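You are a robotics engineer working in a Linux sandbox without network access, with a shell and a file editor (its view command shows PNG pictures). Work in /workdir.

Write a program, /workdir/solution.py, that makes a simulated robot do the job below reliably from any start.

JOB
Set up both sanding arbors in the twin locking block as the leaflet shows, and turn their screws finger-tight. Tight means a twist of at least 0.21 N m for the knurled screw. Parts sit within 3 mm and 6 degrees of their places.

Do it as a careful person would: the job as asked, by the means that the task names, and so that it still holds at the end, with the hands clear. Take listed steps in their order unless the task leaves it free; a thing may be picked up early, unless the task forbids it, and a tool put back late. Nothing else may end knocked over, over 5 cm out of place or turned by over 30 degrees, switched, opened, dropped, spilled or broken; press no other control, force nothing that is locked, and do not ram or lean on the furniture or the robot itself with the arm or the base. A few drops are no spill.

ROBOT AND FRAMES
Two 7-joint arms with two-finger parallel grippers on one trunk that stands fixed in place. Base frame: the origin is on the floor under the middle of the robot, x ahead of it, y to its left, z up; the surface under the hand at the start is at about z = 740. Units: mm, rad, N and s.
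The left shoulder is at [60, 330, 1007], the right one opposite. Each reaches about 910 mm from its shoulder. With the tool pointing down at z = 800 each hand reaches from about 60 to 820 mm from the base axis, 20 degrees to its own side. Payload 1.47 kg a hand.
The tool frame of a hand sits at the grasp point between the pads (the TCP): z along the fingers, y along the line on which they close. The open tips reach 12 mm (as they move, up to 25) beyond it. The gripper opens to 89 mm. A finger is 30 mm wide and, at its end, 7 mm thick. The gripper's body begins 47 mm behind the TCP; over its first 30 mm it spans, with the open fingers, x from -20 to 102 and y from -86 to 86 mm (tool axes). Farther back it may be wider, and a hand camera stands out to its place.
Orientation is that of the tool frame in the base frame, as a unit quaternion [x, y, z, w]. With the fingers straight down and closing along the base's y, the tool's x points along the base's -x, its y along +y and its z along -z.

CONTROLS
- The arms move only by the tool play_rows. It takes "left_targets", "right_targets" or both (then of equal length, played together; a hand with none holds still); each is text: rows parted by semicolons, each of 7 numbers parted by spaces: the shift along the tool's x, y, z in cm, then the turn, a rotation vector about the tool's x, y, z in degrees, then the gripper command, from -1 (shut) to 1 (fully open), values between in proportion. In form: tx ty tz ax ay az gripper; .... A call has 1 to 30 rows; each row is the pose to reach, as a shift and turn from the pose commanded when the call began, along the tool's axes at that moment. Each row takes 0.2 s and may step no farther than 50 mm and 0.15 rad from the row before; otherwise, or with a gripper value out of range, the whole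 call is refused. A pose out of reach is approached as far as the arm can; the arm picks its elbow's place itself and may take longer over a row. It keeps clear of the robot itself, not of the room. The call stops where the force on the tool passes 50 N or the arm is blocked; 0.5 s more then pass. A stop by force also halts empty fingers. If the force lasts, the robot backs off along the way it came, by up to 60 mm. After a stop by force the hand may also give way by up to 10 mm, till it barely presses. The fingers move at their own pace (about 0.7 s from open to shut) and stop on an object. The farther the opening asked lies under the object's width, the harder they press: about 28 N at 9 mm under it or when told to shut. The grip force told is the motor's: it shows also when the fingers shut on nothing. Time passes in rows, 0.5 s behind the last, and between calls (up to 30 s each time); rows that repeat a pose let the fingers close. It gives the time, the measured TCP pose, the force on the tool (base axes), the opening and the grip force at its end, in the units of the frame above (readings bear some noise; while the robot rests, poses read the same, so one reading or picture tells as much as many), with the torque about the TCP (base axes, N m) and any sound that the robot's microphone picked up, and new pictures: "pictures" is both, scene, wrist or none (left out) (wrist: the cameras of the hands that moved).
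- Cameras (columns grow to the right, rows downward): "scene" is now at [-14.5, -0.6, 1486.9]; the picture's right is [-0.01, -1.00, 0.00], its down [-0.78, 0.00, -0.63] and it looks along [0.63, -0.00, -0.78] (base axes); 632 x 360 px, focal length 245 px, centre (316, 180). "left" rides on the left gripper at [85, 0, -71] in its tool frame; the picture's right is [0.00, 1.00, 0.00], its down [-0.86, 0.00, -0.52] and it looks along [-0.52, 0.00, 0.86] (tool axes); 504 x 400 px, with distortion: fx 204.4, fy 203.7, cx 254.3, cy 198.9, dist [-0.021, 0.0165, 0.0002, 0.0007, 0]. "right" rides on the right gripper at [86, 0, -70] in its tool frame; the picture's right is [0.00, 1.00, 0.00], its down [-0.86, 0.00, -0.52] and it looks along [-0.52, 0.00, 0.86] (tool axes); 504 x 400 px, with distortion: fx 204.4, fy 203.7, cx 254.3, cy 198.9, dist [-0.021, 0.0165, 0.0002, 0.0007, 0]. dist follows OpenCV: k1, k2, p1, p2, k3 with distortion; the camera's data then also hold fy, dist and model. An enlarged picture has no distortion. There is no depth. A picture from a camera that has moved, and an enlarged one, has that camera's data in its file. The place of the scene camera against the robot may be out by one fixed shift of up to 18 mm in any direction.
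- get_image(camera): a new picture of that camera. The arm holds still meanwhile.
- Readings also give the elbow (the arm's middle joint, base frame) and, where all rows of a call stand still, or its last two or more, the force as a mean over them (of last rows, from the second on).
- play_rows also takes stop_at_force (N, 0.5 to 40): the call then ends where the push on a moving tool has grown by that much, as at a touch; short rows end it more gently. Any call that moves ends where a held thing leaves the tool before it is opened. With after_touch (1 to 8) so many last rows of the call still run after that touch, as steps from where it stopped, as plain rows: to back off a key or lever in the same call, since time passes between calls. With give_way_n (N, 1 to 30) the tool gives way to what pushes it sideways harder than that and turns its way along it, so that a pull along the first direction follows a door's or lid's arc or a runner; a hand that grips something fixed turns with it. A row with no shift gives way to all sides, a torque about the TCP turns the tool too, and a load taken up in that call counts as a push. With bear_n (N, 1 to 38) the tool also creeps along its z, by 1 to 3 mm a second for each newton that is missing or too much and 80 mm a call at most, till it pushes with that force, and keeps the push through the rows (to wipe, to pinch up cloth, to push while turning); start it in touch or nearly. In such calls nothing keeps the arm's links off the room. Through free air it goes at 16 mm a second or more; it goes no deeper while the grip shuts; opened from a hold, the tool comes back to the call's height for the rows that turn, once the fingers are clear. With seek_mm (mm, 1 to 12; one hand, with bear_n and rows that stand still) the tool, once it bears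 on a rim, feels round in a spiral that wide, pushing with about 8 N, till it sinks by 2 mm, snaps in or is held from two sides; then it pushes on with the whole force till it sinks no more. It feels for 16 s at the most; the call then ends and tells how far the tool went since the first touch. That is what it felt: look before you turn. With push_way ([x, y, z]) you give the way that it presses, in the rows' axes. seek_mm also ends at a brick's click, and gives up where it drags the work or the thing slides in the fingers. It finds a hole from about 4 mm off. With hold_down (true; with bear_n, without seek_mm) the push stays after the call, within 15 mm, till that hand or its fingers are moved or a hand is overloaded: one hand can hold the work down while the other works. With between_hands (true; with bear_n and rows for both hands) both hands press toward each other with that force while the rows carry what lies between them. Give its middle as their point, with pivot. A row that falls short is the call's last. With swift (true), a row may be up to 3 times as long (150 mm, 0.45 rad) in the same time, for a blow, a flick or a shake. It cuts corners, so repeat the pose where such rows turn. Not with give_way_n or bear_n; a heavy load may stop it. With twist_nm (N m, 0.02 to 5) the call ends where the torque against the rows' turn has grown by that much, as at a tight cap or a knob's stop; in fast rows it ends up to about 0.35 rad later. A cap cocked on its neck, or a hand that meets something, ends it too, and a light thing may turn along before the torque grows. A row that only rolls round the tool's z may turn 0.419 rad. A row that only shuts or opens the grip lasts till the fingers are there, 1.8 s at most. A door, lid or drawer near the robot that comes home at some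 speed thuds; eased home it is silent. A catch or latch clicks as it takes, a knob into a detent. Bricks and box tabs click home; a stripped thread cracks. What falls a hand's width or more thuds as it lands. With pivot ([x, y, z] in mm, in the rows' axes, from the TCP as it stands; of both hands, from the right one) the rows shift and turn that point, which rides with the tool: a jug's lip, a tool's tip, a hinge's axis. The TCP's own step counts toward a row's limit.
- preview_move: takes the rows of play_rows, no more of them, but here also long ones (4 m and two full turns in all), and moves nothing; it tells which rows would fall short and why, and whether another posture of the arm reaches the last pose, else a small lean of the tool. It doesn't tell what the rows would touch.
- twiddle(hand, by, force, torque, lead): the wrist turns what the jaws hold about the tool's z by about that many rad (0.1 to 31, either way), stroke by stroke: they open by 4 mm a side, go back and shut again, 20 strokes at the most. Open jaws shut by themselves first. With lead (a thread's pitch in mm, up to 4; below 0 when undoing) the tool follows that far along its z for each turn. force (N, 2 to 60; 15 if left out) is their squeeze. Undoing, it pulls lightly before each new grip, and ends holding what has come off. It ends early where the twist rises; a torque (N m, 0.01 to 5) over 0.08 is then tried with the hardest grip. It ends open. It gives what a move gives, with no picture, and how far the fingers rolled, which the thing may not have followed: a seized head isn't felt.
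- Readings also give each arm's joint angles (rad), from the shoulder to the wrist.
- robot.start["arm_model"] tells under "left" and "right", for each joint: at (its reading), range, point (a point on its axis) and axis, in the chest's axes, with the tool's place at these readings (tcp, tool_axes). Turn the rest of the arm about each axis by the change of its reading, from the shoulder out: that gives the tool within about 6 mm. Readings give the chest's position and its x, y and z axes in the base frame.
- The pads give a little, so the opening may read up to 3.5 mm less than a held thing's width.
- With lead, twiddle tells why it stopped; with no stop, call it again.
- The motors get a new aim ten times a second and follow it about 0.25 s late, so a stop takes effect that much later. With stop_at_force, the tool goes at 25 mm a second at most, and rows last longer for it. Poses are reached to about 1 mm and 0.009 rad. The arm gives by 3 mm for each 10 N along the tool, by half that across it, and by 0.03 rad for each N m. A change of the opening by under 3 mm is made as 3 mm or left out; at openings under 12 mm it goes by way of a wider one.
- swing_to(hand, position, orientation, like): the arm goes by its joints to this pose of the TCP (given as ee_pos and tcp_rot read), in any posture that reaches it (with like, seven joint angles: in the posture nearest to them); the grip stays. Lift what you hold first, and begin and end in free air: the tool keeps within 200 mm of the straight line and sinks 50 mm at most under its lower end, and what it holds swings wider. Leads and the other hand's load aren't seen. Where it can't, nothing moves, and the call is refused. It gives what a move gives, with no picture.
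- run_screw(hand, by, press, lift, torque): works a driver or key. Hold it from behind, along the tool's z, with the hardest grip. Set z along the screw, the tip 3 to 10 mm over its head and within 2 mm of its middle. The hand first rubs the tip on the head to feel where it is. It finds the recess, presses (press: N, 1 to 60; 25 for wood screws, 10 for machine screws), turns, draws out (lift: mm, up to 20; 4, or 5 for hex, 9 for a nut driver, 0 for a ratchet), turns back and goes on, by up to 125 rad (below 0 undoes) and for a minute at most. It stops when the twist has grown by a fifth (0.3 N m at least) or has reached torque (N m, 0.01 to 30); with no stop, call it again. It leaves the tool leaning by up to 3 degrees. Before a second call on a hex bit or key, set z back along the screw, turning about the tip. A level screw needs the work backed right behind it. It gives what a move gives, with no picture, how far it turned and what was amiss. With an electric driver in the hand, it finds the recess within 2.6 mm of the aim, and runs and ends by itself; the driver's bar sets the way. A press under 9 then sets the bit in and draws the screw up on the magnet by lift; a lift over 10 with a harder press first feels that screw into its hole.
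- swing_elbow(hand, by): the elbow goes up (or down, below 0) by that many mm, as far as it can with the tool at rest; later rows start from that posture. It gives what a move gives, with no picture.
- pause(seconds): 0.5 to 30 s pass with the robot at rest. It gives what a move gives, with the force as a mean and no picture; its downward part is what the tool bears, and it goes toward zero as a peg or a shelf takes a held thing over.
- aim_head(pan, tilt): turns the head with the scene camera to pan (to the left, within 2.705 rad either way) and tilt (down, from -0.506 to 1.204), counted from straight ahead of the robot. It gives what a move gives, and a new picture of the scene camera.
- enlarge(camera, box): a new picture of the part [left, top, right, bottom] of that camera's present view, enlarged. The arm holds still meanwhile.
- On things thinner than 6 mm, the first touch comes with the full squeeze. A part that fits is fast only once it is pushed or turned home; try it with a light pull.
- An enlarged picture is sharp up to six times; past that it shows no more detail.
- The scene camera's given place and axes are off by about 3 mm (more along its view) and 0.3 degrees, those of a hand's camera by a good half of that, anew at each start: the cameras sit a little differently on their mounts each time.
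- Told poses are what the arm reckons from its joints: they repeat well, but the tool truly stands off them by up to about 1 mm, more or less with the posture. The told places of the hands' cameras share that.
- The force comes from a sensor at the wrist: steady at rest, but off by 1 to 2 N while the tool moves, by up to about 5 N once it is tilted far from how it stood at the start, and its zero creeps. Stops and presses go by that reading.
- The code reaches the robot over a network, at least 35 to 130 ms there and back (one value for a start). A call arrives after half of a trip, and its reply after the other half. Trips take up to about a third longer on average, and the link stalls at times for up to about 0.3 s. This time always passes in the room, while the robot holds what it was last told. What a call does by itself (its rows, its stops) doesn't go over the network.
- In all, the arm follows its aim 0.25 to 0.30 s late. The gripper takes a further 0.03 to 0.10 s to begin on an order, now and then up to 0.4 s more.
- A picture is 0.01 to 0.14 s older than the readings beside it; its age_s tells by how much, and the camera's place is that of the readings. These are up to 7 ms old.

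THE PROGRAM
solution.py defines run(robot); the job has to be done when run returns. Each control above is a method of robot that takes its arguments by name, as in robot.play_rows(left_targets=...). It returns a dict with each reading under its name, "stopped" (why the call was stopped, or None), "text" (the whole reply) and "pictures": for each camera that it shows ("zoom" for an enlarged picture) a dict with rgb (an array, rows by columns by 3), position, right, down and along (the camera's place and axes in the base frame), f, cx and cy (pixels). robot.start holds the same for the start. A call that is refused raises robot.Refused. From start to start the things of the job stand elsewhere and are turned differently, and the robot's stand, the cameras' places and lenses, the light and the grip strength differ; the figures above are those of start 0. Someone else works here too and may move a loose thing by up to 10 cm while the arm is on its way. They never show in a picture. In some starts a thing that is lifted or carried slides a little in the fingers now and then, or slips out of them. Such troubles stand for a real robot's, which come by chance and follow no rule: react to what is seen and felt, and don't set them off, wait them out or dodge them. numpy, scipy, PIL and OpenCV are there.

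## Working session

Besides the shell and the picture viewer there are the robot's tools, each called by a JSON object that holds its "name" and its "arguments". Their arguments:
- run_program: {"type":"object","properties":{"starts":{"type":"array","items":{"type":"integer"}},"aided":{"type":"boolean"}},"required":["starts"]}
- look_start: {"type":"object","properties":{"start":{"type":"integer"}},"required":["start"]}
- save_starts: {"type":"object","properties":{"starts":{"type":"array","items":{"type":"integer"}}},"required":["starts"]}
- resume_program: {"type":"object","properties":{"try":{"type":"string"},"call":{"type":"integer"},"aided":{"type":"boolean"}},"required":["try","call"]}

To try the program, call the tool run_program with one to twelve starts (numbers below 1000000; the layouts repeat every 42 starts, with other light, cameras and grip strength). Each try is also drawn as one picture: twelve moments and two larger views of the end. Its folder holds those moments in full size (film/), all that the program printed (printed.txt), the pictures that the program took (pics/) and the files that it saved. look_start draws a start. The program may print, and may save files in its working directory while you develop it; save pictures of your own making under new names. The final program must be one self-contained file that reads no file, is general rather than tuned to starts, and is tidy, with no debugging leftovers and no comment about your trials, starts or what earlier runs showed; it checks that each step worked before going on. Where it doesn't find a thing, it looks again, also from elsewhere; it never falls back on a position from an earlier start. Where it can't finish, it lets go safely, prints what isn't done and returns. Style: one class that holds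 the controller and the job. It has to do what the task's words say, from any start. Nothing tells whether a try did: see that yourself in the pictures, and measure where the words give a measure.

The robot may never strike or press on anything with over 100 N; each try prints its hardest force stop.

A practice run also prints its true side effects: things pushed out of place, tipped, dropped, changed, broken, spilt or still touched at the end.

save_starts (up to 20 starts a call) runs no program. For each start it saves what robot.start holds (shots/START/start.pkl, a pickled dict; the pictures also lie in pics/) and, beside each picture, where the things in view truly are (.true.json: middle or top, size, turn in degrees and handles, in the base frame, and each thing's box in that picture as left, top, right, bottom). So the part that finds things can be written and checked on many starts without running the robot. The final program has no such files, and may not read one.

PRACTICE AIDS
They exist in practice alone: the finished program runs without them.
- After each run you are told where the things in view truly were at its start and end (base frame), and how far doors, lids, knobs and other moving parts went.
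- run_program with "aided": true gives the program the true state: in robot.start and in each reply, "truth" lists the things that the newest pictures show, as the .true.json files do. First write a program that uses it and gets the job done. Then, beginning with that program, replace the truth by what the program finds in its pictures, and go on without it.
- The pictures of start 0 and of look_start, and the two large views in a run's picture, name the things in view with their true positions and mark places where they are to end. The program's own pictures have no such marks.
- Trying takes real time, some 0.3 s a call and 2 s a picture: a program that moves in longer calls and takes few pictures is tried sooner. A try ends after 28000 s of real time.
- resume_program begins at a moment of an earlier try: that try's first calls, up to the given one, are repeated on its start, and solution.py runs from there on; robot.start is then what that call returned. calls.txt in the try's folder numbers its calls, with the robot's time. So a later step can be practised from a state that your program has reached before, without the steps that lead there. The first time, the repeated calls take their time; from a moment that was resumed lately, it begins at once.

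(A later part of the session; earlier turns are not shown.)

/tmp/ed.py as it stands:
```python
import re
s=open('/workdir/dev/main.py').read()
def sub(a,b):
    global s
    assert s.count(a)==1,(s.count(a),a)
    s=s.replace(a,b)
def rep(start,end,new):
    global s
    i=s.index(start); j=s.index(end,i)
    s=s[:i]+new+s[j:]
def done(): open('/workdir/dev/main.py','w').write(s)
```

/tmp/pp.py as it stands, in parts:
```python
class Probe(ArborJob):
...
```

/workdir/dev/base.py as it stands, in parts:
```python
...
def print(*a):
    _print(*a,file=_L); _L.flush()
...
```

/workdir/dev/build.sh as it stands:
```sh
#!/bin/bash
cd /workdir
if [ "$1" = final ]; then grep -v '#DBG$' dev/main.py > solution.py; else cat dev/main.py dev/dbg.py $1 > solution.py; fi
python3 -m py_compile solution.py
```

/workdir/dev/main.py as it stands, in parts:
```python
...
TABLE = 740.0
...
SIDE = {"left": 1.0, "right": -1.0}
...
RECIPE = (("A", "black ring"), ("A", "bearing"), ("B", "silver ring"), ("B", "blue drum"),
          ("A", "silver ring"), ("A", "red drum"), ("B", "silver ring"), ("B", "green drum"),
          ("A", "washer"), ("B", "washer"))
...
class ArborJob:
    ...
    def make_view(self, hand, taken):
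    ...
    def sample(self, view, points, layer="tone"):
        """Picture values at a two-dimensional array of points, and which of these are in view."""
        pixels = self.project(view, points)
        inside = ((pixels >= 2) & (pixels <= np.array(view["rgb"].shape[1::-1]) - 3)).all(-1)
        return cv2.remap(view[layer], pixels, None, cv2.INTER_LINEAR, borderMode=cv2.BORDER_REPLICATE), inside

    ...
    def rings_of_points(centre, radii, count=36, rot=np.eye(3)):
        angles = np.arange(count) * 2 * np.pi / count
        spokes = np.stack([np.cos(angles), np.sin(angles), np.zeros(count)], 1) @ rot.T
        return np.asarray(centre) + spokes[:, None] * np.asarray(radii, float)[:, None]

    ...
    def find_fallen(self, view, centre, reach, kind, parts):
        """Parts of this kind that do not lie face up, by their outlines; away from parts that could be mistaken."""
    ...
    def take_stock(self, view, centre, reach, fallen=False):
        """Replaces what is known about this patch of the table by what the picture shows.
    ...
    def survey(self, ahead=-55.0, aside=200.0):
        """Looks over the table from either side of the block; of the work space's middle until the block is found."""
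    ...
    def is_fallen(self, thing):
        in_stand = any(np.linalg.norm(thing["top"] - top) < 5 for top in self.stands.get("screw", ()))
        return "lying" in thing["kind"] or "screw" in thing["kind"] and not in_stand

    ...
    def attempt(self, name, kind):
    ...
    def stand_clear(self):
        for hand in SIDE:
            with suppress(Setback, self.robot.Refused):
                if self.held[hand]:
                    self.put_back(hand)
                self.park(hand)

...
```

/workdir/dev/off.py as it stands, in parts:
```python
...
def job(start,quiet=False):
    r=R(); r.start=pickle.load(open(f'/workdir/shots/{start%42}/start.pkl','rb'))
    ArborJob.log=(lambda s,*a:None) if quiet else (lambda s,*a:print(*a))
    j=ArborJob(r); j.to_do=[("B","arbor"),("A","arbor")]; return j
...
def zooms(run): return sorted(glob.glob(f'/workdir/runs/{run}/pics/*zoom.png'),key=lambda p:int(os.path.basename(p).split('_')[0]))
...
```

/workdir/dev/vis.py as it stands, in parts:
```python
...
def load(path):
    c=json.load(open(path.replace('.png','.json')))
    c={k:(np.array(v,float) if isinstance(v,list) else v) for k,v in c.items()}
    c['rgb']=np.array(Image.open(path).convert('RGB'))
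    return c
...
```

```bash
cd /workdir; sed -n 565,925p dev/main.py
```

```text
        if not matches:
            return None
        top, _, share = self.fit_rims(view, max(matches, key=lambda match: match[0])[1], rims, z_doubt=3.0)
        self.log("locate_over", top - foot, share, max(m[0] for m in matches))  #DBG
        return top if share > 0.3 else None

    def tints(self, view, colours):
        """Colours as logarithms: brightness against the table's, red over green and blue over green against steel's."""
        red, green, blue = np.moveaxis(np.log((colours + 5) / (self.table_colour[view["hand"]] + 5)), -1, 0)
        return np.stack([(red + green + blue) / 3, red - green + 0.19, blue - green - 0.2], -1)

    def band_tints(self, view, centre, band):
        """The mean tints on the spokes of a circular band; NaN where a spoke is out of view."""
        colours, inside = self.sample(view, self.rings_of_points(centre, np.linspace(*band, 5), 24), "rgb")
        return np.where(inside.all(1)[:, None], self.tints(view, colours.mean(1)), np.nan)

    @staticmethod
    def has_colour(tints, colour):
        light, red, blue = np.moveaxis(tints, -1, 0)
        if colour == "black":
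            return (light < 0) & (np.hypot(red, blue) < 0.16) | (light < -0.4) & (red < 0.22) & (blue > -0.22)
        if colour == "dark":
            return (light < -0.75) | (light < -0.2) & (np.hypot(red, blue) < 0.18)
        if colour == "grey":
            return np.hypot(red, blue) < 0.18
        if colour == "steel":
            return (light > 0) & (np.hypot(red, blue) < 0.16)
        hue, tolerance, least = HUES[colour]
        off_hue = (np.degrees(np.arctan2(blue, red)) - hue + 180) % 360 - 180
        return (np.abs(off_hue) < tolerance) & (np.hypot(red, blue) > least) & (light > -0.9)

    def colour_share(self, view, centre, band, colour):
        """The share of a circular band that has this colour."""
        return float(np.mean(self.has_colour(self.band_tints(view, centre, band), colour)))

    def looks_like(self, view, top, kind):
        return self.colour_share(view, top, PARTS[kind]["band"], PARTS[kind]["colour"])

    # ----------------------------------------------------------- finding things

    def block_middle(self):
        return (self.sockets["A"] + self.sockets["B"]) / 2

    def in_block_frame(self, points):
        """Points as (away from the robot, from socket B toward A, z), from the middle of the block."""
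        across = (self.sockets["A"] - self.sockets["B"])[:2]
        across = across / np.linalg.norm(across)
        flat = np.asarray(points)[..., :2] - self.block_middle()[:2]
        return np.stack([flat @ [across[1], -across[0]], flat @ across, np.asarray(points)[..., 2]], -1)

    def block_yaw(self):
        across = self.sockets["A"] - self.sockets["B"]
        return float(np.degrees(np.arctan2(-across[0], across[1])))

    def is_hidden(self, eye, point, margin=0.0):
        """Whether a fixture lies between the camera and the point."""
        sight = point + np.linspace(0.02, 0.9, 90)[:, None] * (eye - point)
        return bool(self.fixture_distance(sight).min() < margin)

    def sees(self, hand, point):
        place, rot = self.pose(hand)
        return not self.is_hidden(place + rot @ self.mount[hand]["place"], point, 12)

    def find_sockets(self, view, centre, reach):
        matches = self.match_rims(view, [*centre[:2], SOCKET_Z], reach, SOCKET_RIMS, 0.25)
        places = [place for _, place in matches if self.colour_share(view, place + 8 * UP, (29, 36), "yellow") > 0.8
                  and self.colour_share(view, place, (2, 12), "yellow") < 0.5]
        for left in places:
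            for right in places:
                if left[1] - right[1] > 90 and abs(np.linalg.norm(left - right) - SOCKET_PITCH) < 6:
                    return {name: self.fit_rims(view, place, SOCKET_RIMS)[0]
                            for name, place in (("A", left), ("B", right))}
        return None

    def find_arbors(self, view, centre, reach):
        found = []
        for score, place in self.match_rims(view, [*centre[:2], ARBOR_STAND_TOP], reach, SPINDLE_RIMS, 0.4)[:12]:
            face, hole = self.band_tints(view, place, (6.3, 8.2)), self.band_tints(view, place, (0.5, 3))
            collar = self.band_tints(view, place - SPINDLE_LENGTH * UP, (13, 17))
            if (np.mean(self.has_colour(face, "steel")) > 0.7 and np.mean(face[:, 0] - hole[:, 0]) > 0.3
                    and np.mean(np.hypot(*collar.T[1:]) < 0.15) > 0.65
                    and self.match_rims(view, place, 2.5, COLLAR_RIMS, 0.25)):
                found.append(dict(kind="arbor", top=place, score=score))
        return found

    def lies_open(self, view, place, kind):
        """Whether this is a place beside the block that neither a fixture nor an open finger hides.
        Drums, which roll far and are known by their colour, are also looked for beyond the ends of the bench."""
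        away, across, _ = self.in_block_frame(place)
        beside, along, _ = view["rot"].T @ (self.at_height(view, place, view["tcp"][2] - 12) - view["tcp"])
        return (-222 < away < 260 and abs(across) < (620 if "drum" in kind else 480)
                and (abs(away) > 52 or abs(across) > 139)
                and (beside > 22 or abs(along) < 35) and not self.is_hidden(view["eye"], place, -2))

    def find_parts(self, view, centre, reach):
        found = []
        for kind in filter(self.is_loose, RIMMED):
            part = PARTS[kind]
            z = SCREW_STAND_TOP if kind == "screw" else TABLE + part["height"]
            radius = part["width"] / 2
            for score, place in self.match_rims(view, [*centre[:2], z], reach, part["rims"], 0.33)[:40]:
                if self.looks_like(view, place, kind) < 0.8 or not self.lies_open(view, place, kind):
                    continue
                if self.colour_share(view, place, (radius + 3, radius + 5), part["colour"]) > 0.65:
                    continue
                if kind == "screw" and self.colour_share(view, place, (1, 5), "black") < 0.6:
                    continue
                found.append(dict(kind=kind, top=place, score=score))
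        kept = []
        for thing in sorted(found, key=lambda t: -t["score"] - 0.15 * (PARTS[t["kind"]]["width"] > 45)):
            if not any(self.covers(view, other, thing["top"]) for other in kept):
                kept.append(thing)
        return kept

    def find_fallen(self, view, centre, reach, kind, parts):
        """Parts of this kind that do not lie face up, by their outlines; away from parts that could be mistaken."""
        grid = self.level_grid(reach, 1.5) + [*centre[:2], TABLE + 20]
        field = self.outline_field(view, grid, kind)
        blobs = cv2.GaussianBlur(field, (0, 0), 5) - cv2.GaussianBlur(field, (0, 0), 15)
        like = [part for part in parts if "drum" not in kind or part["kind"] == kind]
        found = []
        for place in grid[(blobs == maximum_filter(blobs, 21)) & (blobs > 0.3)]:
            if any(self.covers(view, other, place) for other in like + found) or not self.lies_open(view, place, kind):
                continue
            around = self.band_tints(view, place, np.add((10, 16), PARTS[kind]["width"] / 2))
            apart = (self.has_colour(around, PARTS[kind]["colour"]).mean() < 0.2 if "drum" in kind
                     else self.has_colour(around, "wood").mean() > 0.4)
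            if apart and np.isfinite(around).all():
                found.append(self.fit_outline([view], place, kind, 0.8))
        self.log("fallen", [(t["kind"], t["top"].round().tolist(), round(t["score"], 2)) for t in found])  #DBG
        return [part for part in found if part["score"] > 0.2]

    def outline_gains(self, view, kind, middle, axis, shape, cell):
        """For small shifts of a part: the area in its colour that it explains, less the area that it gets wrong.
        Also returns the area of its outline."""
        half, frame = int(52 / cell), Rotation.align_vectors([axis], [UP])[0].as_matrix()
        inner = np.zeros((2 * half + 1, 2 * half + 1), np.float32)
        for radius, *ends in shape:
            rims = np.concatenate([self.rings_of_points(middle + end * axis, [radius], 24, frame) for end in ends])
            flat = (self.at_height(view, rims, middle[2]) - middle)[..., 1::-1] / cell + half
            cv2.fillConvexPoly(inner, cv2.convexHull(np.round(16 * flat).astype(np.int32)), 1, shift=4)
        margin = cv2.dilate(inner, np.ones((2 * int(2.5 / cell) + 1,) * 2, np.uint8)) - inner
        grid = self.level_grid(half * cell + 0.36 * PARTS[kind]["width"], cell)
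        matches = cv2.matchTemplate(self.outline_field(view, middle + grid, kind), 2 * inner - margin, cv2.TM_CCORR)
        perspective = ((view["eye"][2] - TABLE) / (view["eye"] - middle)[2]) ** 2
        return (cv2.GaussianBlur(matches, (0, 0), 1.0) - inner.sum()) * perspective, inner.sum() * perspective

    @staticmethod
    def rests(kind, step):
        """The ways in which a fallen part may lie: (name, height of its middle, tilt, heading, shape)."""
        if kind != "screw":
            radius, half = PARTS[kind]["width"] / 2, PARTS[kind]["height"] / 2
            return [("lying " + kind, radius, 90, heading, [(radius, half, -half)])
                    for heading in np.arange(0, 180, step)]
        in_stand = ("screw", SCREW_STAND_TOP - TABLE - 6, 0, 0, SCREW_SHAPE[:2])
        return [in_stand] + [(name, base + height, tilt, heading, SCREW_SHAPE)
                             for name, (tilt, height) in SCREW_RESTS.items() for base in (0, SCREW_STAND_HEIGHT)
                             for heading in np.arange(0, 360, step if name == "lying screw" else 360)]

    def fit_outline(self, views, near, kind, cell):
        """The pose in which a fallen part near this point, as the first view shows it, fits all views best."""
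        fits = []
        for name, height, tilt, heading, shape in self.rests(kind, 15 * cell):
            axis = self.turn("z", heading) @ self.turn("y", tilt) @ UP
            middle = self.at_height(views[0], near, TABLE + height)
            gains, area = map(sum, zip(*(self.outline_gains(view, kind, middle, axis, shape, cell) for view in views)))
            middle[:2] += (np.unravel_index(np.argmax(gains), gains.shape) - (np.array(gains.shape) - 1) / 2) * cell
            if name == "upturned screw":
                top, axis = middle - 31 * axis, UP
            else:
                top = middle + (6 * axis if kind == "screw" else height * UP)
            fits.append((gains.max(), dict(kind=name, top=top, middle=middle, axis=axis, score=gains.max() / area)))
        self.fits = fits  #DBG
        return max(fits, key=lambda fit: fit[0])[1]

    @staticmethod
    def covers(view, thing, point):
        """Whether the line of sight to the point runs through the thing."""
        arbor = thing["kind"] == "arbor"
        width, height = (44, 100) if arbor else (PARTS[thing["kind"]][key] for key in ("width", "height"))
        sight = (point - view["eye"]) / (point - view["eye"])[2]
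        passing = point + (thing["top"][2] - np.linspace(0, height, 6) - point[2])[:, None] * sight
        return bool(np.linalg.norm(passing[:, :2] - thing["top"][:2], axis=1).min() < width / 2)

    def take_stock(self, view, centre, reach, fallen=False):
        """Replaces what is known about this patch of the table by what the picture shows.
        Fallen screws are looked for whenever a screw is wanted, other fallen parts only if asked for."""
        arbors = self.find_arbors(view, centre, reach) if self.is_loose("arbor") else []
        arbors = [arbor for arbor in arbors if self.fixture_distance(arbor["top"][None])[0] > 15]
        parts = [part for part in self.find_parts(view, centre, reach)
                 if not any(self.covers(view, arbor, part["top"]) for arbor in arbors)]
        wanted = self.to_do[0][1]
        if fallen or wanted == "screw":
            parts += self.find_fallen(view, centre, reach, wanted, parts)
        found = arbors + parts

        def is_outdated(thing):
            if any(np.linalg.norm(thing["top"] - new["top"]) < 22 for new in found):
                return True
            return ((np.abs(thing["top"] - centre)[:2] < np.asarray(reach) - 5).all()
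                    and self.sample(view, self.rings_of_points(thing["top"], [30.0], 8))[1].all()
                    and not self.is_hidden(view["eye"], thing["top"], 15))

        self.things = [thing for thing in self.things if not is_outdated(thing)] + found
        for kind, pitch in (("arbor", 90), ("screw", 60)):
            surest = sorted(self.things, key=lambda thing: -thing["score"])
            tops = [thing["top"] for thing in surest if thing["kind"] == kind][:2]
            if len(tops) == 2 and abs(np.linalg.norm(tops[0] - tops[1]) - pitch) < 8:
                self.stands[kind] = tops
        self.log("stock", [(t["kind"], t["top"][:2].round().tolist(), round(t["score"], 2)) for t in found])  #DBG

    def is_loose(self, kind):
        """Whether a thing of this kind, however it lies, has yet to be fitted."""
        return any(kind.endswith(wanted) for _, wanted in self.to_do)

    def overview(self, hand, x, y):
        """A picture from high above (x, y), and the patch of table that it shows."""
        self.rise(hand, TRAVEL_Z)
        self.opening[hand] = 89.0
        place = self.drawn_in(hand, [x - 25, y, TABLE + 360])
        self.travel(hand, place)
        view = self.picture(hand, [*place[:2], TABLE], 500)
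        if hand not in self.table_colour:
            patch = self.rings_of_points([x - 40, y, TABLE], np.linspace(10, 110, 40), 120)
            colours, inside = self.sample(view, patch, "rgb")
            logs = np.log(colours[inside] + 5)
            brown = (np.abs(logs[:, 0] - logs[:, 1] - 0.26) < 0.16) & (np.abs(logs[:, 2] - logs[:, 1] + 0.24) < 0.16)
            self.table_colour[hand] = np.median(colours[inside][brown if brown.mean() > 0.15 else slice(None)], 0)
        return view, np.array([x + 20, y, TABLE]), np.array([250.0, 300.0])

    def survey(self, ahead=-55.0, aside=200.0):
        """Looks over the table from either side of the block; of the work space's middle until the block is found."""
        x, y = self.block_middle()[:2] if self.sockets else WORK_SPACE
        fresh = [self.overview(hand, x + ahead, y + SIDE[hand] * aside) for hand in SIDE]
        self.overviews = self.overviews[-8:] + fresh
        unread = fresh if self.sockets else self.overviews
        for overview in fresh:
            self.sockets = self.sockets or self.find_sockets(*overview) or {}
        if self.sockets:
            for overview in unread:
                self.take_stock(*overview)

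    def known(self, kind):
        """The things of this kind on the table, however they lie."""
        return [thing for thing in self.things if thing["kind"].endswith(kind)]

    def search(self, found):
        """Looks over the table from one place after another until found() holds."""
        for ahead, aside in ((-55, 200), (20, 300), (-120, 60), (20, 100), (-130, 330)):
            if found():
                return True
            self.survey(ahead, aside)
        return bool(found())

    # -------------------------------------------------------------- keeping clear

    @staticmethod
    def box_distance(points, middle, half, top):
        """Signed distance from points to an upright box that stands on the table."""
        beyond = np.concatenate([np.abs(points[:, :2] - middle) - half, points[:, 2:] - top], 1)
        return np.linalg.norm(np.maximum(beyond, 0), axis=1) + np.minimum(beyond.max(1), 0)

    @staticmethod
    def post_distance(points, middle, radius, top):
        beyond = np.stack([np.linalg.norm(points[:, :2] - middle[:2], axis=1) - radius, points[:, 2] - top], 1)
        return np.linalg.norm(np.maximum(beyond, 0), axis=1) + np.minimum(beyond.max(1), 0)

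    def stand_distance(self, points, kind, half, height):
        """Distance to the stand in which the two things of this kind were seen."""
        if kind not in self.stands:
            return np.full(len(points), np.inf)
        first, second = self.stands[kind]
        frame = self.turn("z", np.degrees(np.arctan2(*(second - first)[1::-1])))
        return self.box_distance((points - (first + second) / 2 * [1, 1, 0]) @ frame, [0, 0], half, TABLE + height)

    def fixture_distance(self, points):
        """Distance to the block, the arbors in it, their stand, and the leaflet with its shelf."""
        local = self.in_block_frame(points)
        slope = (local[:, 2] - (TABLE + 80) - (local[:, 0] - 92) * 1.373) / 1.7
        distances = [self.box_distance(local, [0, 0], [45, 132], TABLE + 10),
                     self.box_distance(local, [190, 0], [102, 218], TABLE + 80),
                     np.maximum(self.box_distance(local, [189, 0], [97, 210], TABLE + 345), slope),
                     self.stand_distance(points, "arbor", [85, 40], 80)]
        for name, across in (("A", SOCKET_PITCH / 2), ("B", -SOCKET_PITCH / 2)):
            distances.append(self.box_distance(local, [0, across], [40, 40], TABLE + 98))
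            if (name, "arbor") not in self.to_do:
                distances.append(self.post_distance(local, [0, across], 28, ARBOR_SEATED_TOP + 24))
        return np.min(distances, 0)

    def clearance(self, points, ignoring):
        distances = [self.fixture_distance(points)]
        for thing in self.things:
            if thing is not ignoring:
                radius = 20 if thing["kind"] == "arbor" else PARTS[thing["kind"]]["width"] / 2
                distances.append(self.post_distance(points, thing["top"], radius, thing["top"][2]))
        if ignoring is None or ignoring["kind"] != "screw":
            distances.append(self.stand_distance(points, "screw", [55, 20], SCREW_STAND_HEIGHT))
        return float(np.min(distances))

    @classmethod
    @cache
    def hand_points(cls, opening):
        """Points on the undersides of the fingers, linkage, body and camera, in the tool frame."""
        inner, knuckle = opening / 2, 60 + 0.3 * opening
        slabs = ((-15, 15, inner, inner + 7, cls.tip_length(opening)), (-15, 15, inner, inner + 15, 6),
                 (-12, 12, inner, inner + 22, -8), (-12, 12, inner, inner + 36, -28), (-7, 7, 40, knuckle, -42),
                 (-24, 24, 0, 54, -46), (-38, 38, 0, 54, -85), (-60, -35, 0, 24, -85), (68, 112, 0, 17, -50),
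                 (37, 70, 0, 7, -85), (-48, 48, 0, 62, -135), (-60, 60, 55, 62, -250))
        points = [(x, sign * y, z) for x0, x1, y0, y1, z in slabs for sign in (1, -1)
                  for x in np.linspace(x0, x1, int((x1 - x0) / 8) + 2)
                  for y in np.linspace(y0, y1, int((y1 - y0) / 8) + 2)]
        return np.array(points)

    def grip_place(self, kind, top, rot):
        """The TCP for taking a part with the finger tips just short of its underside.
        A leaning hand takes it nearer the tips' lower corner."""
        part = PARTS[kind]
        short = 3.0 if part["height"] > 15 else 1.3
        tip = self.tip_length(part["width"])
        contact = rot @ [-np.clip(25 * rot[2, 0], -5, 5), 0.0, tip - 6]
        lowest = -tip * rot[2, 2] + 15 * abs(rot[2, 0])
        return np.array([*(top - contact)[:2], top[2] - part["height"] + lowest + short])

    def grasp_merit(self, hand, thing, place, yaw, lean, opening):
        """How good a grasp is: by the room round the hand, the reach, the camera's view and earlier failures."""
        rot = self.attitude(yaw, lean)
        room = self.clearance(self.hand_points(opening) @ rot.T + place, thing)
        eye = place + rot @ self.mount[hand]["place"] + 48 * UP
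        failures = sum(1.0 if hand == other and abs(yaw - old) < 25 else 0.4
                       for other, old, top in self.failed_grasps if np.linalg.norm(top - thing["top"]) < 12)
        return (min(room, 12) + 3 * min(room - 4, 0) + min(self.spare_reach(hand, place + 160 * UP, rot) - 8, 0)
                - 30 * self.is_hidden(eye, thing["top"], 8) - 15 * failures)

    def grasp_rolls(self, hand, thing):
        """The rolls of the wrist to choose from; a lying part is taken across its axis."""
        if "lying" not in thing["kind"]:
            return np.arange(10, 345, 7.5)
        heading = np.degrees(np.arctan2(*thing["axis"][1::-1]))
        rolls = SIDE[hand] * (heading + np.array([0, 180]) - self.wrist_yaw(hand, thing["top"], 0)) % 360
        return rolls[(rolls > 10) & (rolls < 345)]

    def plan_grasp(self, hand, thing, name):
        """The best way for this hand to take a part to this arbor: (merit, yaw, lean, opening)."""
        plans = []
        for lean in LEANS if "lying" in thing["kind"] else self.stances(hand, self.arbor_top(name) + 52 * UP):
            cost = 6 + abs(lean) / 4 if lean else 0
            if plans and max(plans)[0] > 12 - cost:
                break
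            for roll in self.grasp_rolls(hand, thing):
                yaw = self.wrist_yaw(hand, thing["top"], roll)
                place = self.grip_place(thing["kind"], thing["top"], self.attitude(yaw, lean))
                for spare in (14, 9):
                    opening = PARTS[thing["kind"]]["width"] + spare
                    merit = self.grasp_merit(hand, thing, place, yaw, lean, opening)
                    plans.append((merit - cost - abs(roll - 20) / 70 - (14 - spare) / 2.5, yaw, lean, opening))
        return max(plans)

    # ------------------------------------------------------------------- arbors

    def flats_yaw(self, view, top):
        """The direction in which the flats of an arbor's flanges face, and how clearly they show."""
```

```bash
cd /workdir; sed -n 1120,1320p dev/main.py; sed -n 1415,1440p dev/main.py; sed -n 1540,1600p dev/main.py
```

```text
        self.spindles[hand][name] = fit[0] - lift
        self.log("spindle", hand, name, fit[0])  #DBG

    # -------------------------------------------------------------- loose parts

    def find_part(self, kind):
        """Searches for a part of this kind; if none lies face up, the same pictures are read for one on its rim."""
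        if not self.search(lambda: self.known(kind)):
            fallen = [part for overview in self.overviews for part in self.find_fallen(*overview, kind, self.things)]
            if not fallen:
                raise GiveUp(f"no {kind} is to be seen")
            self.things.append(max(fallen, key=lambda part: part["score"]))

    def choose(self, name, kind):
        """The hand, and the part of this kind, with which the grasp is easiest.
        Of like parts, the one farthest to the arbor's side is preferred, which spares the other arbor a long reach."""
        self.find_part(kind)
        side = np.sign(self.in_block_frame(self.sockets[name])[1])
        outermost = max(self.known(kind), key=lambda t: (t["score"] > 0.6, side * self.in_block_frame(t["top"])[1]))
        choices = []
        for hand in SIDE:
            for thing in self.known(kind):
                own_side = SIDE[hand] * self.in_block_frame(thing["top"])[1]
                merit = self.plan_grasp(hand, thing, name)[0] + min(own_side / 30, 1) + min(own_side + 90, 0) / 5
                merit += 40 * min(thing["score"] - 0.6, 0) + 20 * (thing is outermost)
                choices.append((merit, hand, thing))
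        return max(choices, key=lambda choice: choice[0])[1:]

    def approach(self, hand, thing, name):
        """Brings the open hand over a part as it is best taken; returns the yaw and lean."""
        _, yaw, lean, self.opening[hand] = self.plan_grasp(hand, thing, name)
        self.log("plan", thing["kind"], hand, self.plan_grasp(hand, thing, name))  #DBG
        rot = self.attitude(yaw, lean)
        grip = self.grip_place(thing["kind"], thing["top"], rot)
        self.failed_grasps.append((hand, yaw, thing["top"]))
        self.cross(hand, self.ceiling(hand, grip, rot, TRAVEL_Z - 20), yaw, lean)
        self.move(hand, grip + 100 * UP, yaw, lean)
        self.descend(hand, grip + 48 * UP, step=8)
        return yaw, lean

    def is_fallen(self, thing):
        in_stand = any(np.linalg.norm(thing["top"] - top) < 5 for top in self.stands.get("screw", ()))
        return "lying" in thing["kind"] or "screw" in thing["kind"] and not in_stand

    def study(self, hand, thing, kind, overview):
        """Finds out from two more sides how a fallen part lies."""
        middle, views = thing.get("middle", thing["top"]), [overview]
        for roll in (100, 200):
            self.travel(hand, self.drawn_in(hand, [*middle[:2], TRAVEL_Z - 20]), self.wrist_yaw(hand, middle, roll))
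            self.stay(hand)
            if self.sees(hand, middle):
                views.append(self.picture(hand, middle, PARTS[kind]["width"] + 62))
        thing.update(self.fit_outline(views, middle, kind, 0.6))
        self.log("STUDY", len(views), thing)  #DBG
        return views

    def measure_part(self, hand, thing, kind, earlier_views):
        """Updates a part's place, and the way it lies, from a picture taken close by.
        A part that shows its colour but not its level rims lies askew, and keeps the place seen from above."""
        middle = thing.get("middle", thing["top"])
        view = self.picture(hand, middle, PARTS[kind]["width"] + (42 if earlier_views else 25))
        if earlier_views:
            thing.update(self.fit_outline([view, *earlier_views], middle, kind, 0.4))
            self.log("OUTLINE", thing)  #DBG
            if thing["score"] < 0.3:
                raise Missing(f"the {kind} is no longer there")
        elif kind == "washer":
            cupped = self.match_rims(view, middle, 9, PARTS["upturned washer"]["rims"], 0.63)
            thing["kind"] = "upturned washer" if cupped else "washer"
        if thing["kind"] in RIMMED:
            fit = self.locate(view, thing["top"], 9, PARTS[thing["kind"]]["rims"], least=SOUND_FIT)
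            self.log("MEASURED", fit is not None, self.looks_like(view, thing["top"], thing["kind"]))  #DBG
            if fit:
                thing["top"] = fit[0]
            elif self.looks_like(view, thing["top"], thing["kind"]) < 0.45:
                raise Missing(f"the {kind} is no longer there")

    def take_part(self, hand, kind, thing, name):
        """Picks a part up, and notes how it looks in the fingers while it still stands on its place."""
        last = thing["top"]
        self.rise(hand, TRAVEL_Z)
        self.opening[hand] = 89.0
        self.travel(hand, self.drawn_in(hand, [*last[:2], TRAVEL_Z]))
        overview = self.picture(hand, last, 290)
        self.take_stock(overview, last, np.array([140.0, 160.0]), fallen="lying" in thing["kind"])
        thing = min(self.known(kind), key=lambda other: np.linalg.norm(other["top"] - last), default=None)
        if thing is None or np.linalg.norm((thing["top"] - last)[:2]) > 25:
            raise Setback(f"the {kind} is no longer there")
        views = self.study(hand, thing, kind, overview) if self.is_fallen(thing) else []
        yaw, lean = self.approach(hand, thing, name)
        self.measure_part(hand, thing, kind, views)
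        if "lying" in thing["kind"]:
            askew = (np.degrees(np.arctan2(*thing["axis"][1::-1])) - yaw + 90) % 180 - 90
            if abs(askew) > 20:
                raise Setback(f"the {kind} lies otherwise than it seemed")
            yaw += askew
        part = PARTS[thing["kind"]]
        grip = self.grip_place(thing["kind"], thing["top"], self.attitude(yaw, lean))
        self.move(hand, grip + 46 * UP, yaw, lean)
        self.descend(hand, grip)
        self.grasp(hand, part.get("grip", part["width"]), yaw, lean, soft="drum" in kind)
        self.failed_grasps.pop()
        self.things = [other for other in self.things if other is not thing]
        self.note_held(hand, thing["kind"], thing["top"], thing.get("axis", UP))
        if thing["kind"] in RIMMED and self.sees(hand, thing["top"]):
            held = self.held[hand]
            seen, tipped = self.view_held(hand, thing["kind"], held["seen"])
            held.update(seen=seen, bias=held["bias"] + (seen - held["seen"]) * [1, 0, 1], tipped=tipped)

    def note_held(self, hand, kind, top, axis):
        """Notes where the held part's top will be seen in the tool frame, and the lean that stands it upright."""
        place, rot = self.pose(hand)
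        bias = SQUEEZED_BIAS if "drum" in kind else HELD_BIAS
        self.held[hand].update(kind=kind, seen=rot.T @ (top - place) * [1, 0, 1] + bias, bias=bias, tipped=0.0,
                               upright=float(np.degrees(np.arctan2(axis @ rot[:, 0], -axis @ rot[:, 2]))))

    def turn_over(self, giver, name, kind):
        """Passes an upturned part to the other hand, which takes it from its true top; returns that hand."""
        taker, held, part = OTHER[giver], self.held[giver], PARTS[kind]
        lean = self.arbor_stance(taker, name)[1]
        rooms = {hand: MEETING + [0, 110 * SIDE[hand], 0] for hand in SIDE}
        self.park(taker)
        self.rise(giver, TRAVEL_Z, step=25)
        self.opening[taker] = part["width"] + 14
        try:
            for hand in (giver, taker):
                self.move(hand, rooms[hand], 90 * SIDE[hand])
                self.move(hand, rooms[hand], 90 * SIDE[hand], 90 + (held["lean"] if hand == giver else 0))
            self.move(giver, MEETING)
            place, rot = self.pose(giver)
            frame = self.attitude(90 * SIDE[taker], 90) @ self.turn("z", -90 * SIDE[taker]) @ DOWN.T
            length = SCREW_LENGTH if kind == "screw" else part["height"]
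            face = place + rot @ (held["seen"] - held["bias"]) + length * frame[:, 2]
            grip = face + frame @ self.grip_place(kind, np.zeros(3), self.attitude(0, lean))
            self.move(taker, rooms[taker], rot=frame @ self.attitude(0, lean))
            self.move(taker, grip + 35 * frame[:, 2], step=20)
            self.stay(taker)
            self.glide(taker, grip, step=5, stop_at_force=5)
            self.log("handover miss", self.place_of(taker) - grip)  #DBG
            self.dbg_scene()  #DBG
            if np.linalg.norm(self.place_of(taker) - grip) > 2.5:
                raise Setback("the hands do not meet")
            self.grasp(taker, part["width"], 0.0, lean)
            self.reserve_clear_place(taker, lean)
            self.note_held(taker, kind, face, frame[:, 2])
            self.set_fingers(giver, held["opening"])
        finally:
            self.part_hands(rooms)
        return taker

    def part_hands(self, rooms):
        """Draws the hands apart after they have met, and turns them upright."""
        level = [hand for hand in SIDE if self.aim[hand][1][2, 2] > -0.7]
        for hand in level:
            with suppress(Slipped):
                self.move(hand, rooms[hand], step=20)
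        for hand in level:
            with suppress(Slipped):
                self.move(hand, rooms[hand], rot=self.attitude(90 * SIDE[hand], 90))
            with suppress(Slipped):
                self.move(hand, rooms[hand], 90 * SIDE[hand])
        if not any(self.held.values()):
            raise Slipped("it slipped out of the fingers")

    def view_held(self, hand, kind, expected):
        """The middle of a held part's top in the tool frame, and how far the part has tipped in the fingers."""
        part = PARTS[kind]
        self.stay(hand)
        place, rot = self.pose(hand)
        view = self.picture(hand, place + rot @ expected - part["height"] / 3 * UP, part["width"] + 22)
        fit = self.locate(view, view["tcp"] + view["rot"] @ expected, 6, part["rims"], 2.0, 3.0, SOUND_FIT)
        if fit is None:
            self.log("NOT SEEN IN HAND")  #DBG
            if kind != "screw":
                self.reserve_clear_place(hand, self.held[hand]["lean"])
            raise Setback(f"the {kind} sits badly in the fingers")
        top = view["rot"].T @ (fit[0] - view["tcp"])
        tipped = float(np.degrees(np.arcsin(np.cross(UP, fit[1]) @ view["rot"][:, 1])))
        self.log("held", kind, "expected", expected, "seen", top, "tilt", tipped, round(fit[2], 2))  #DBG
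        return top, tipped

    def fetch(self, name, kind):
        """Picks up a part for this arbor; returns the hand that has it."""
        hand, thing = self.choose(name, kind)
        if hand not in self.camera_error:
            self.calibrate(hand, self.arbor_top("A" if hand == "left" else "B"))
        if name not in self.spindles[hand] or kind == "screw":
            self.measure_spindle(hand, name)
        self.take_part(hand, kind, thing, name)
        if "lying" in self.held[hand]["kind"] and kind != "screw":
            self.reserve_clear_place(hand, LAYING_LEAN)
            raise Setback(f"the {kind} has to be laid on its face first")
        if "upturned" in self.held[hand]["kind"]:
            self.spindles[OTHER[hand]].setdefault(name, self.spindles[hand][name])
            hand = self.turn_over(hand, name, kind)
        return hand

    def line_up(self, hand, name, kind, mouth, length):
        """Brings the held part's lower end just over the mouth; returns the TCP's height over that end."""
        held = self.held[hand]
        steep = abs(held["upright"]) > 36
        if self.looks_like(view, top, "washer") < 0.4:
            raise Astray("the washer is not on the spindle")
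        if fit is None or np.linalg.norm(fit[0] - top) > 2.5:
            raise Setback("the washer sits askew")

    def put_on(self, name, kind):
        """Puts a part on an arbor and checks that it is there; a check that was cut short is only made again."""
        if not self.placed_by:
            hand = self.fetch(name, kind)
            with suppress(Slipped):
                self.slide_on(hand, name, kind)
            self.set_fingers(hand, PARTS[kind]["width"] + 12)
            self.placed_by = hand
        self.rise(self.placed_by, ARBOR_SEATED_TOP + 52, step=20)
        if kind == "washer":
            self.check_washer(self.placed_by, name)
        else:
            self.bring_home(self.placed_by, name, kind)
        self.stacks[name].append(kind)

    # ------------------------------------------------------------------- screws

    def start_screw(self, name):
        """Stands a screw in the arbor's threaded hole."""
        hand = self.fetch(name, "screw")
        washer = np.array([*self.spindles[hand][name][:2], self.stack_top_height(name)])
                    raise GiveUp(f"the screw of arbor {name} is tight before its head is down")
                return self.rise(hand, TRAVEL_Z, step=15)
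        raise Setback("the screw does not get tight")

    # ------------------------------------------------------------------ the job

    def recover(self, setback):
        """Sets down what is still held, and looks over the table again if things may lie elsewhere now."""
        carrying = [hand for hand in SIDE if self.held[hand]]
        for hand in carrying:
            self.put_back(hand)
        if carrying or isinstance(setback, Missing):
            self.survey()

    def attempt(self, name, kind):
        setback = self.placed_by = None
        for _ in range(12):
            try:
                self.recover(setback)
                self.log("=== STEP", name, kind)  #DBG
                for hand in SIDE:
                    if self.is_tangled(hand, 1.5):
                        self.untangle(hand)
                if kind == "arbor":
                    return self.seat_arbor(name)
                return self.fasten(name) if kind == "screw" else self.put_on(name, kind)
            except (Setback, self.robot.Refused) as trouble:
                setback = trouble
                if isinstance(trouble, Astray):
                    self.placed_by = None
                self.log("SETBACK", repr(setback))  #DBG
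                self.dbg_scene()  #DBG
        raise GiveUp(f"the {kind} for arbor {name}: {setback}")

    def stand_clear(self):
        for hand in SIDE:
            with suppress(Setback, self.robot.Refused):
                if self.held[hand]:
                    self.put_back(hand)
                self.park(hand)

    def run(self):
        self.to_do = [("B", "arbor"), ("A", "arbor"), *RECIPE, ("A", "screw"), ("B", "screw")]
        try:
            for hand in SIDE:
                self.untangle(hand)
            if not self.search(lambda: self.sockets):
                raise GiveUp("the locking block is not to be seen")
            self.search(lambda: "arbor" in self.stands and "screw" in self.stands)
            while self.to_do:
                self.attempt(*self.to_do[0])
                self.to_do.pop(0)
        except (GiveUp, Setback, self.robot.Refused) as trouble:
            print(f"Stopped: {trouble}. Not done: " + ", ".join(f"{kind} on {name}" for name, kind in self.to_do))
        self.stand_clear()
        self.dbg_scene()  #DBG


def run(robot):
    ArborJob(robot).run()
```

```bash
cd /workdir; cat /tmp/ev.py; ls runs | tail -14; ls runs/048_start188; cat runs/048_start188/printed.txt; sed -n 110,175p runs/048_start188/calls.txt | cut -c1-150; cat dev/off.py
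```

```text
import json,glob,os,sys,cv2,numpy as np
def strip(s,n,before=3,after=2):
    run=f'/workdir/runs/047_start{s}'
    calls={int(l.split()[0]):float(l.split()[1]) for l in open(run+'/calls.txt') if l[0].isdigit()}
    Z=sorted(glob.glob(run+'/pics/*zoom.png'),key=lambda p:int(os.path.basename(p).split('_')[0]))
    N=[int(os.path.basename(f).split('_')[0]) for f in Z]; i=N.index(n)
    ims=[]
    for k in range(i-before,i+after):
        im=cv2.resize(cv2.imread(Z[k]),(340,267),interpolation=cv2.INTER_AREA)
        cv2.putText(im,f'{s} #{N[k]} {calls[N[k]]:.0f}s',(4,18),0,0.55,(0,255,255),2); ims.append(im)
    return np.hstack(ims)
ev=[tuple(map(int,a.split(':'))) for a in sys.argv[2:]]
cv2.imwrite(sys.argv[1],np.vstack([strip(*e) for e in ev]))
047_start82
047_start83
048_start179
048_start180
048_start181
048_start182
048_start184
048_start185
048_start187
048_start188
048_start189
048_start190
048_start191
048_start277
calls.txt
film
film.png
pics
printed.txt
solution.py
Stopped: no black ring is to be seen. Not done: black ring on A, bearing on A, silver ring on B, blue drum on B, silver ring on A, red drum on A, silver ring on B, green drum on B, washer on A, washer on B, screw on A, screw on B
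110 178.2 s enlarge
111 179.3 s play_rows
112 180.1 s play_rows
113 180.2 s enlarge
114 184.9 s play_rows
115 185.9 s play_rows
116 186.7 s play_rows
117 186.7 s enlarge
118 187.7 s play_rows
119 189.7 s play_rows
120 190.5 s play_rows
121 190.6 s enlarge
122 192.5 s play_rows
123 194.4 s play_rows
124 197.4 s play_rows
125 197.5 s enlarge
126 198.4 s play_rows
127 201.6 s play_rows
128 203.0 s play_rows
129 203.8 s play_rows
130 203.8 s enlarge
131 206.9 s play_rows
132 208.3 s play_rows
133 209.7 s play_rows
134 211.8 s play_rows
135 212.7 s play_rows
136 213.5 s play_rows
137 217.9 s play_rows
138 219.9 s play_rows
139 220.8 s play_rows
140 224.6 s play_rows
141 227.3 s play_rows
142 228.2 s play_rows
143 228.2 s enlarge
144 231.0 s play_rows
145 231.8 s play_rows
146 231.8 s enlarge
147 236.5 s play_rows
148 236.6 s enlarge
149 237.4 s play_rows
150 237.4 s enlarge
151 243.3 s play_rows
152 244.1 s play_rows
153 244.1 s enlarge
154 246.1 s play_rows
155 246.9 s play_rows
156 247.0 s enlarge
157 253.4 s play_rows
158 256.0 s play_rows
159 256.8 s play_rows
160 256.9 s enlarge
161 260.1 s play_rows
162 263.2 s play_rows
163 264.0 s play_rows
164 264.1 s enlarge
165 270.7 s play_rows
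166 273.9 s play_rows
167 274.7 s play_rows
168 274.7 s enlarge
169 277.9 s play_rows
170 281.2 s play_rows
171 281.9 s play_rows
172 282.0 s enlarge
173 287.8 s play_rows
174 288.5 s play_rows
175 288.6 s enlarge
import sys,pickle,json,glob,os,time
sys.path.insert(0,'/workdir/dev')
from vis import load,save
from main import *
np.set_printoptions(precision=2,suppress=True,linewidth=220,legacy='1.25')
class R:
    Refused=Exception
def job(start,quiet=False):
    r=R(); r.start=pickle.load(open(f'/workdir/shots/{start%42}/start.pkl','rb'))
    ArborJob.log=(lambda s,*a:None) if quiet else (lambda s,*a:print(*a))
    j=ArborJob(r); j.to_do=[("B","arbor"),("A","arbor")]; return j
def table(j,v):
    c=v['rgb'].reshape(-1,3)[::7]; l=np.log(c+5)
    m=(abs(l[:,0]-l[:,1]-.26)<.1)&(abs(l[:,2]-l[:,1]+.24)<.1); j.table_colour[v['hand']]=np.median(c[m],0)
def zooms(run): return sorted(glob.glob(f'/workdir/runs/{run}/pics/*zoom.png'),key=lambda p:int(os.path.basename(p).split('_')[0]))
import re
def hands(run): return {int(m[1]):m[2] for m in re.finditer(r'\. pic (\d+) (\w+)',open(f'/workdir/runs/{run}/log.txt').read())}
def view(j,run,n):
    h=hands(run)[n]; return j.make_view(h,load(zooms(run)[n-1]))
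def real_table(j,run):
    for n in (1,2):
        v=view(j,run,n); x,y=v['tcp'][0]+25,v['tcp'][1]
        patch = j.rings_of_points([x - 40, y, TABLE], np.linspace(10, 110, 40), 120)
        colours, inside = j.sample(v, patch, "rgb"); logs = np.log(colours[inside] + 5)
        brown = (np.abs(logs[:, 0] - logs[:, 1] - 0.26) < 0.16) & (np.abs(logs[:, 2] - logs[:, 1] + 0.24) < 0.16)
        j.table_colour[v['hand']] = np.median(colours[inside][brown if brown.mean() > 0.15 else slice(None)], 0)
def truth(start):
    out={}
    for f in glob.glob(f'/workdir/shots/{start%42}/pics/*.true.json'):
        d=json.load(open(f)); d=d if isinstance(d,list) else d.get('things',d)
        for t in d:
            c=t.get('centre') or t.get('middle')
            if c: out[(t['name'],round(c[0]/5),round(c[1]/5))]=(t['name'],np.array(c))
    return list(out.values())
def setup(start,run,quiet=True):
    j=job(start,quiet)
    log=open(f'/workdir/runs/{run}/log.txt').read()
    for m in re.finditer(r'calib (\w+) \[([^\]]*)\] \[([^\]]*)\]',log):
        j.camera_error[m[1]]=np.r_[[float(x) for x in m[2].split()],np.radians([float(x) for x in m[3].split()])]
    real_table(j,run)
    return j
def over(j,v,curves,sc=2):
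    im=cv2.resize(np.clip(v['rgb']*1.4,0,255).astype(np.uint8),None,fx=sc,fy=sc,interpolation=cv2.INTER_CUBIC)
    for P,col in curves:
        for u,w in (j.project(v,P).reshape(-1,2)+.5)*sc-.5: cv2.circle(im,(int(u),int(w)),1,col,-1)
    return im
def vec(s): return np.array([float(x) for x in s.replace(',',' ').split()])
```

```bash
cd /workdir; cat > /tmp/t5.py <<'E'
import sys; sys.path.insert(0,'/workdir/dev')
from off import *
def anyview(j,f,h):
    return j.make_view(h,load(f))
run='048_start188'; kind='black ring'
j=job(0,True); Z=zooms(run)
for f,h in zip(Z[:2],SIDE):
    v=anyview(j,f,h); x,y=v['tcp'][0]+25,v['tcp'][1]
    patch = j.rings_of_points([x - 40, y, TABLE], np.linspace(10, 110, 40), 120)
    colours, inside = j.sample(v, patch, "rgb"); logs = np.log(colours[inside] + 5)
    brown = (np.abs(logs[:, 0] - logs[:, 1] - 0.26) < 0.16) & (np.abs(logs[:, 2] - logs[:, 1] + 0.24) < 0.16)
    j.table_colour[h] = np.median(colours[inside][brown if brown.mean() > 0.15 else slice(None)], 0)
j.sockets={'A':np.array([598.,49,828]),'B':np.array([598.,-83,828])}; j.to_do=[*RECIPE,('A','screw')]
j.stands={'arbor':[np.array([576.,296,921]),np.array([666.,285,921])],'screw':[np.array([634.,-197,783]),np.array([622.,-256,783])]}
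ov=[]
for i,f in enumerate(Z[-10:]):
    v=anyview(j,f,list(SIDE)[i%2]); ov.append((v,np.array([v['tcp'][0]+45,v['tcp'][1],TABLE]),np.array([250.,300])))
    j.take_stock(*ov[-1])
print([(t['kind'],t['top'][:2].round().tolist(),round(t['score'],2)) for t in j.things])
print(j.stands)
for name,things in (('all',j.things),('sure',[t for t in j.things if t['score']>0.5])):
    print(name)
    for v,c,reach in ov:
        print(v['hand'],v['tcp'].round(),[(t['top'][:2].round().tolist(),round(t['score'],2),np.round(np.degrees(np.arctan2(*t['axis'][1::-1])))) for t in j.find_fallen(v,c,reach,kind,things)])
E
python3 /tmp/t5.py 2>&1 | grep -v "^stock\|^fallen" | cut -c1-700
```

```text
[('silver ring', [436.0, -24.0], 0.99), ('screw', [502.0, -46.0], 0.46), ('bearing', [530.0, 176.0], 0.97), ('silver ring', [412.0, 107.0], 0.99), ('washer', [500.0, 75.0], 0.95), ('blue drum', [436.0, -160.0], 1.0), ('red drum', [432.0, -288.0], 1.0), ('green drum', [526.0, -260.0], 0.99), ('silver ring', [522.0, -192.0], 0.99), ('screw', [622.0, -256.0], 0.76), ('screw', [634.0, -196.0], 0.75)]
{'arbor': [array([576., 296., 921.]), array([666., 285., 921.])], 'screw': [array([ 622.43, -255.53,  783.  ]), array([ 633.63, -195.53,  783.  ])]}
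all
left [ 517.  183. 1100.] []
right [ 519. -217. 1100.] []
left [ 593.  282. 1100.] []
right [ 594. -318. 1100.] []
left [ 453.   44. 1101.] []
right [ 454.  -77. 1100.] []
left [ 594.   84. 1100.] []
right [ 594. -117. 1101.] []
left [ 443.  312. 1100.] []
right [ 444. -347. 1101.] []
sure
left [ 517.  183. 1100.] [([509.0, -42.0], 0.82, 84.0)]
right [ 519. -217. 1100.] [([509.0, -43.0], 0.69, 84.0)]
left [ 593.  282. 1100.] []
right [ 594. -318. 1100.] []
left [ 453.   44. 1101.] [([509.0, -43.0], 0.67, 84.0)]
right [ 454.  -77. 1100.] [([509.0, -42.0], 0.64, 84.0)]
left [ 594.   84. 1100.] [([508.0, -42.0], 0.76, 84.0)]
right [ 594. -117. 1101.] [([508.0, -42.0], 0.61, 84.0)]
left [ 443.  312. 1100.] []
right [ 444. -347. 1101.] []
```

```bash
cd /workdir; cat > /tmp/e.py <<'E'
exec(open('/tmp/ed.py').read())
sub('''        """Parts of this kind that do not lie face up, by their outlines; away from parts that could be mistaken."""
''','''        """Parts of this kind that do not lie face up, by their outlines; away from parts that could be mistaken.
        What seems to be a screw outside its stand may itself be a ring on its rim."""
''')
sub('''        like = [part for part in parts if "drum" not in kind or part["kind"] == kind]
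''','''        like = [part for part in parts if "drum" not in kind or part["kind"] == kind]
        like = [part for part in like if kind == "screw" or not self.is_fallen(part)]
''')
done()
E
python3 /tmp/e.py; python3 /tmp/t5.py 2>&1 | grep -v "^stock\|^fallen" | cut -c1-200 | sed -n 3,13p
cat > /tmp/p.py <<'E'
def run(robot):
    j = Probe(robot, {'left': 89.0, 'right': 89.0}, None,
              {'A': np.array([598.3, 49.5, 828]), 'B': np.array([598.3, -82.8, 828])})
    j.table_colour = {}
    j.stands = {'screw': [np.array([634., -197, 783]), np.array([622, -256, 783])], 'arbor': [np.array([576., 296, 921]), np.array([666., 285, 921])]}
    j.to_do = [*RECIPE, ('A', 'screw'), ('B', 'screw')]
    try:
        j.survey()
        for _ in range(1):
            j.attempt(*j.to_do[0]); j.to_do.pop(0)
    except Exception as e:
        import traceback; traceback.print_exc()
    j.stand_clear()
E
cat dev/probe.py /tmp/p.py > /tmp/pp.py; dev/build.sh /tmp/pp.py; echo built
```

```text
all
left [ 517.  183. 1100.] [([509.0, -42.0], 0.82, 84.0)]
right [ 519. -217. 1100.] [([509.0, -43.0], 0.69, 84.0)]
left [ 593.  282. 1100.] []
right [ 594. -318. 1100.] []
left [ 453.   44. 1101.] [([509.0, -43.0], 0.67, 84.0)]
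right [ 454.  -77. 1100.] [([509.0, -42.0], 0.64, 84.0)]
left [ 594.   84. 1100.] [([508.0, -42.0], 0.76, 84.0)]
right [ 594. -117. 1101.] [([508.0, -42.0], 0.61, 84.0)]
left [ 443.  312. 1100.] []
right [ 444. -347. 1101.] []
built
```

{"name": "resume_program", "arguments": {"try": "048_start188", "call": 143}}

```text
start 188: the program ran to its end; ended at 1616 s after 793 calls; force stops 0; side effects: none; picture: runs/049_start188/film.png
truly, at the start (base frame, mm): long arbor middle [576.0, 296.0, 835.0], turned -97.0 degrees; black distance ring middle [504.0, -77.0, 747.0], turned 118.0 degrees; guide bearing middle [529.0, 177.0, 746.0], turned 126.0 degrees; silver distance ring middle [521.0, -193.0, 744.0], turned 83.0 degrees; red sanding drum middle [432.0, -288.0, 750.0], turned 101.0 degrees; cup washer middle [499.0, 76.0, 745.0], turned 112.0 degrees; long arbor middle [666.0, 285.0, 835.0], turned -72.0 degrees; silver distance ring middle [413.0, 108.0, 744.0], turned 102.0 degrees; blue sanding drum middle [436.0, -160.0, 750.0], turned 90.0 degrees; silver distance ring middle [437.0, -24.0, 744.0], turned 84.0 degrees; green polishing drum middle [525.0, -261.0, 749.0], turned 84.0 degrees; cup washer middle [509.0, -12.0, 745.0], turned 83.0 degrees; knurled screw middle [634.0, -197.0, 764.0], turned 79.0 degrees; knurled screw middle [622.0, -256.0, 764.0], turned 79.0 degrees; arbor stand middle [621.0, 291.0, 780.0], turned -97.0 degrees; scrap tray middle [518.0, 473.0, 755.0], turned -90.0 degrees
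truly, at the end (base frame, mm): long arbor middle [598.0, -83.0, 843.0], turned -89.0 degrees; black distance ring middle [508.0, -43.0, 758.0], turned 174.0 degrees; guide bearing middle [529.0, 177.0, 746.0], turned 126.0 degrees; silver distance ring middle [521.0, -193.0, 744.0], turned 83.0 degrees; red sanding drum middle [432.0, -288.0, 750.0], turned 101.0 degrees; cup washer middle [499.0, 76.0, 745.0], turned 112.0 degrees; long arbor middle [598.0, 50.0, 843.0], turned -90.0 degrees; silver distance ring middle [413.0, 108.0, 744.0], turned 102.0 degrees; blue sanding drum middle [436.0, -160.0, 750.0], turned 90.0 degrees; silver distance ring middle [437.0, -24.0, 744.0], turned 84.0 degrees; green polishing drum middle [525.0, -261.0, 749.0], turned 84.0 degrees; cup washer middle [509.0, -12.0, 745.0], turned 83.0 degrees; knurled screw middle [634.0, -197.0, 764.0], turned 79.0 degrees; knurled screw middle [622.0, -256.0, 764.0], turned 79.0 degrees; brown mailer left inner wall middle [348.0, -524.0, 741.0], turned to 0.0 degrees (shut 90.0, open 0.0); left sprung finger middle [537.0, 620.0, 849.0], turned to -0.0 degrees (shut 0.0, open 16.0)
truly, parts that move: left sprung finger turns from 0 (shut) to 16 (open) degrees: -0 at the start, -0 to -0 on the way, -0 at the end; brown mailer left inner wall turns from 90 (shut) to 0 (open) degrees: 0 at the start, 0 to 0 on the way, 0 at the end; brown mailer left wall top turns from 90 (shut) to 0 (open) degrees: 0 at the start, 0 to 0 on the way, 0 at the end
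Traceback (most recent call last):
  File "solution.py", line 1658, in run
    j.attempt(*j.to_do[0]); j.to_do.pop(0)
    ~~~~~~~~~^^^^^^^^^^^^^
  File "solution.py", line 1574, in attempt
    raise GiveUp(f"the {kind} for arbor {name}: {setback}")
<run_path>.GiveUp: the black ring for arbor A: the hand met something on the way down
```

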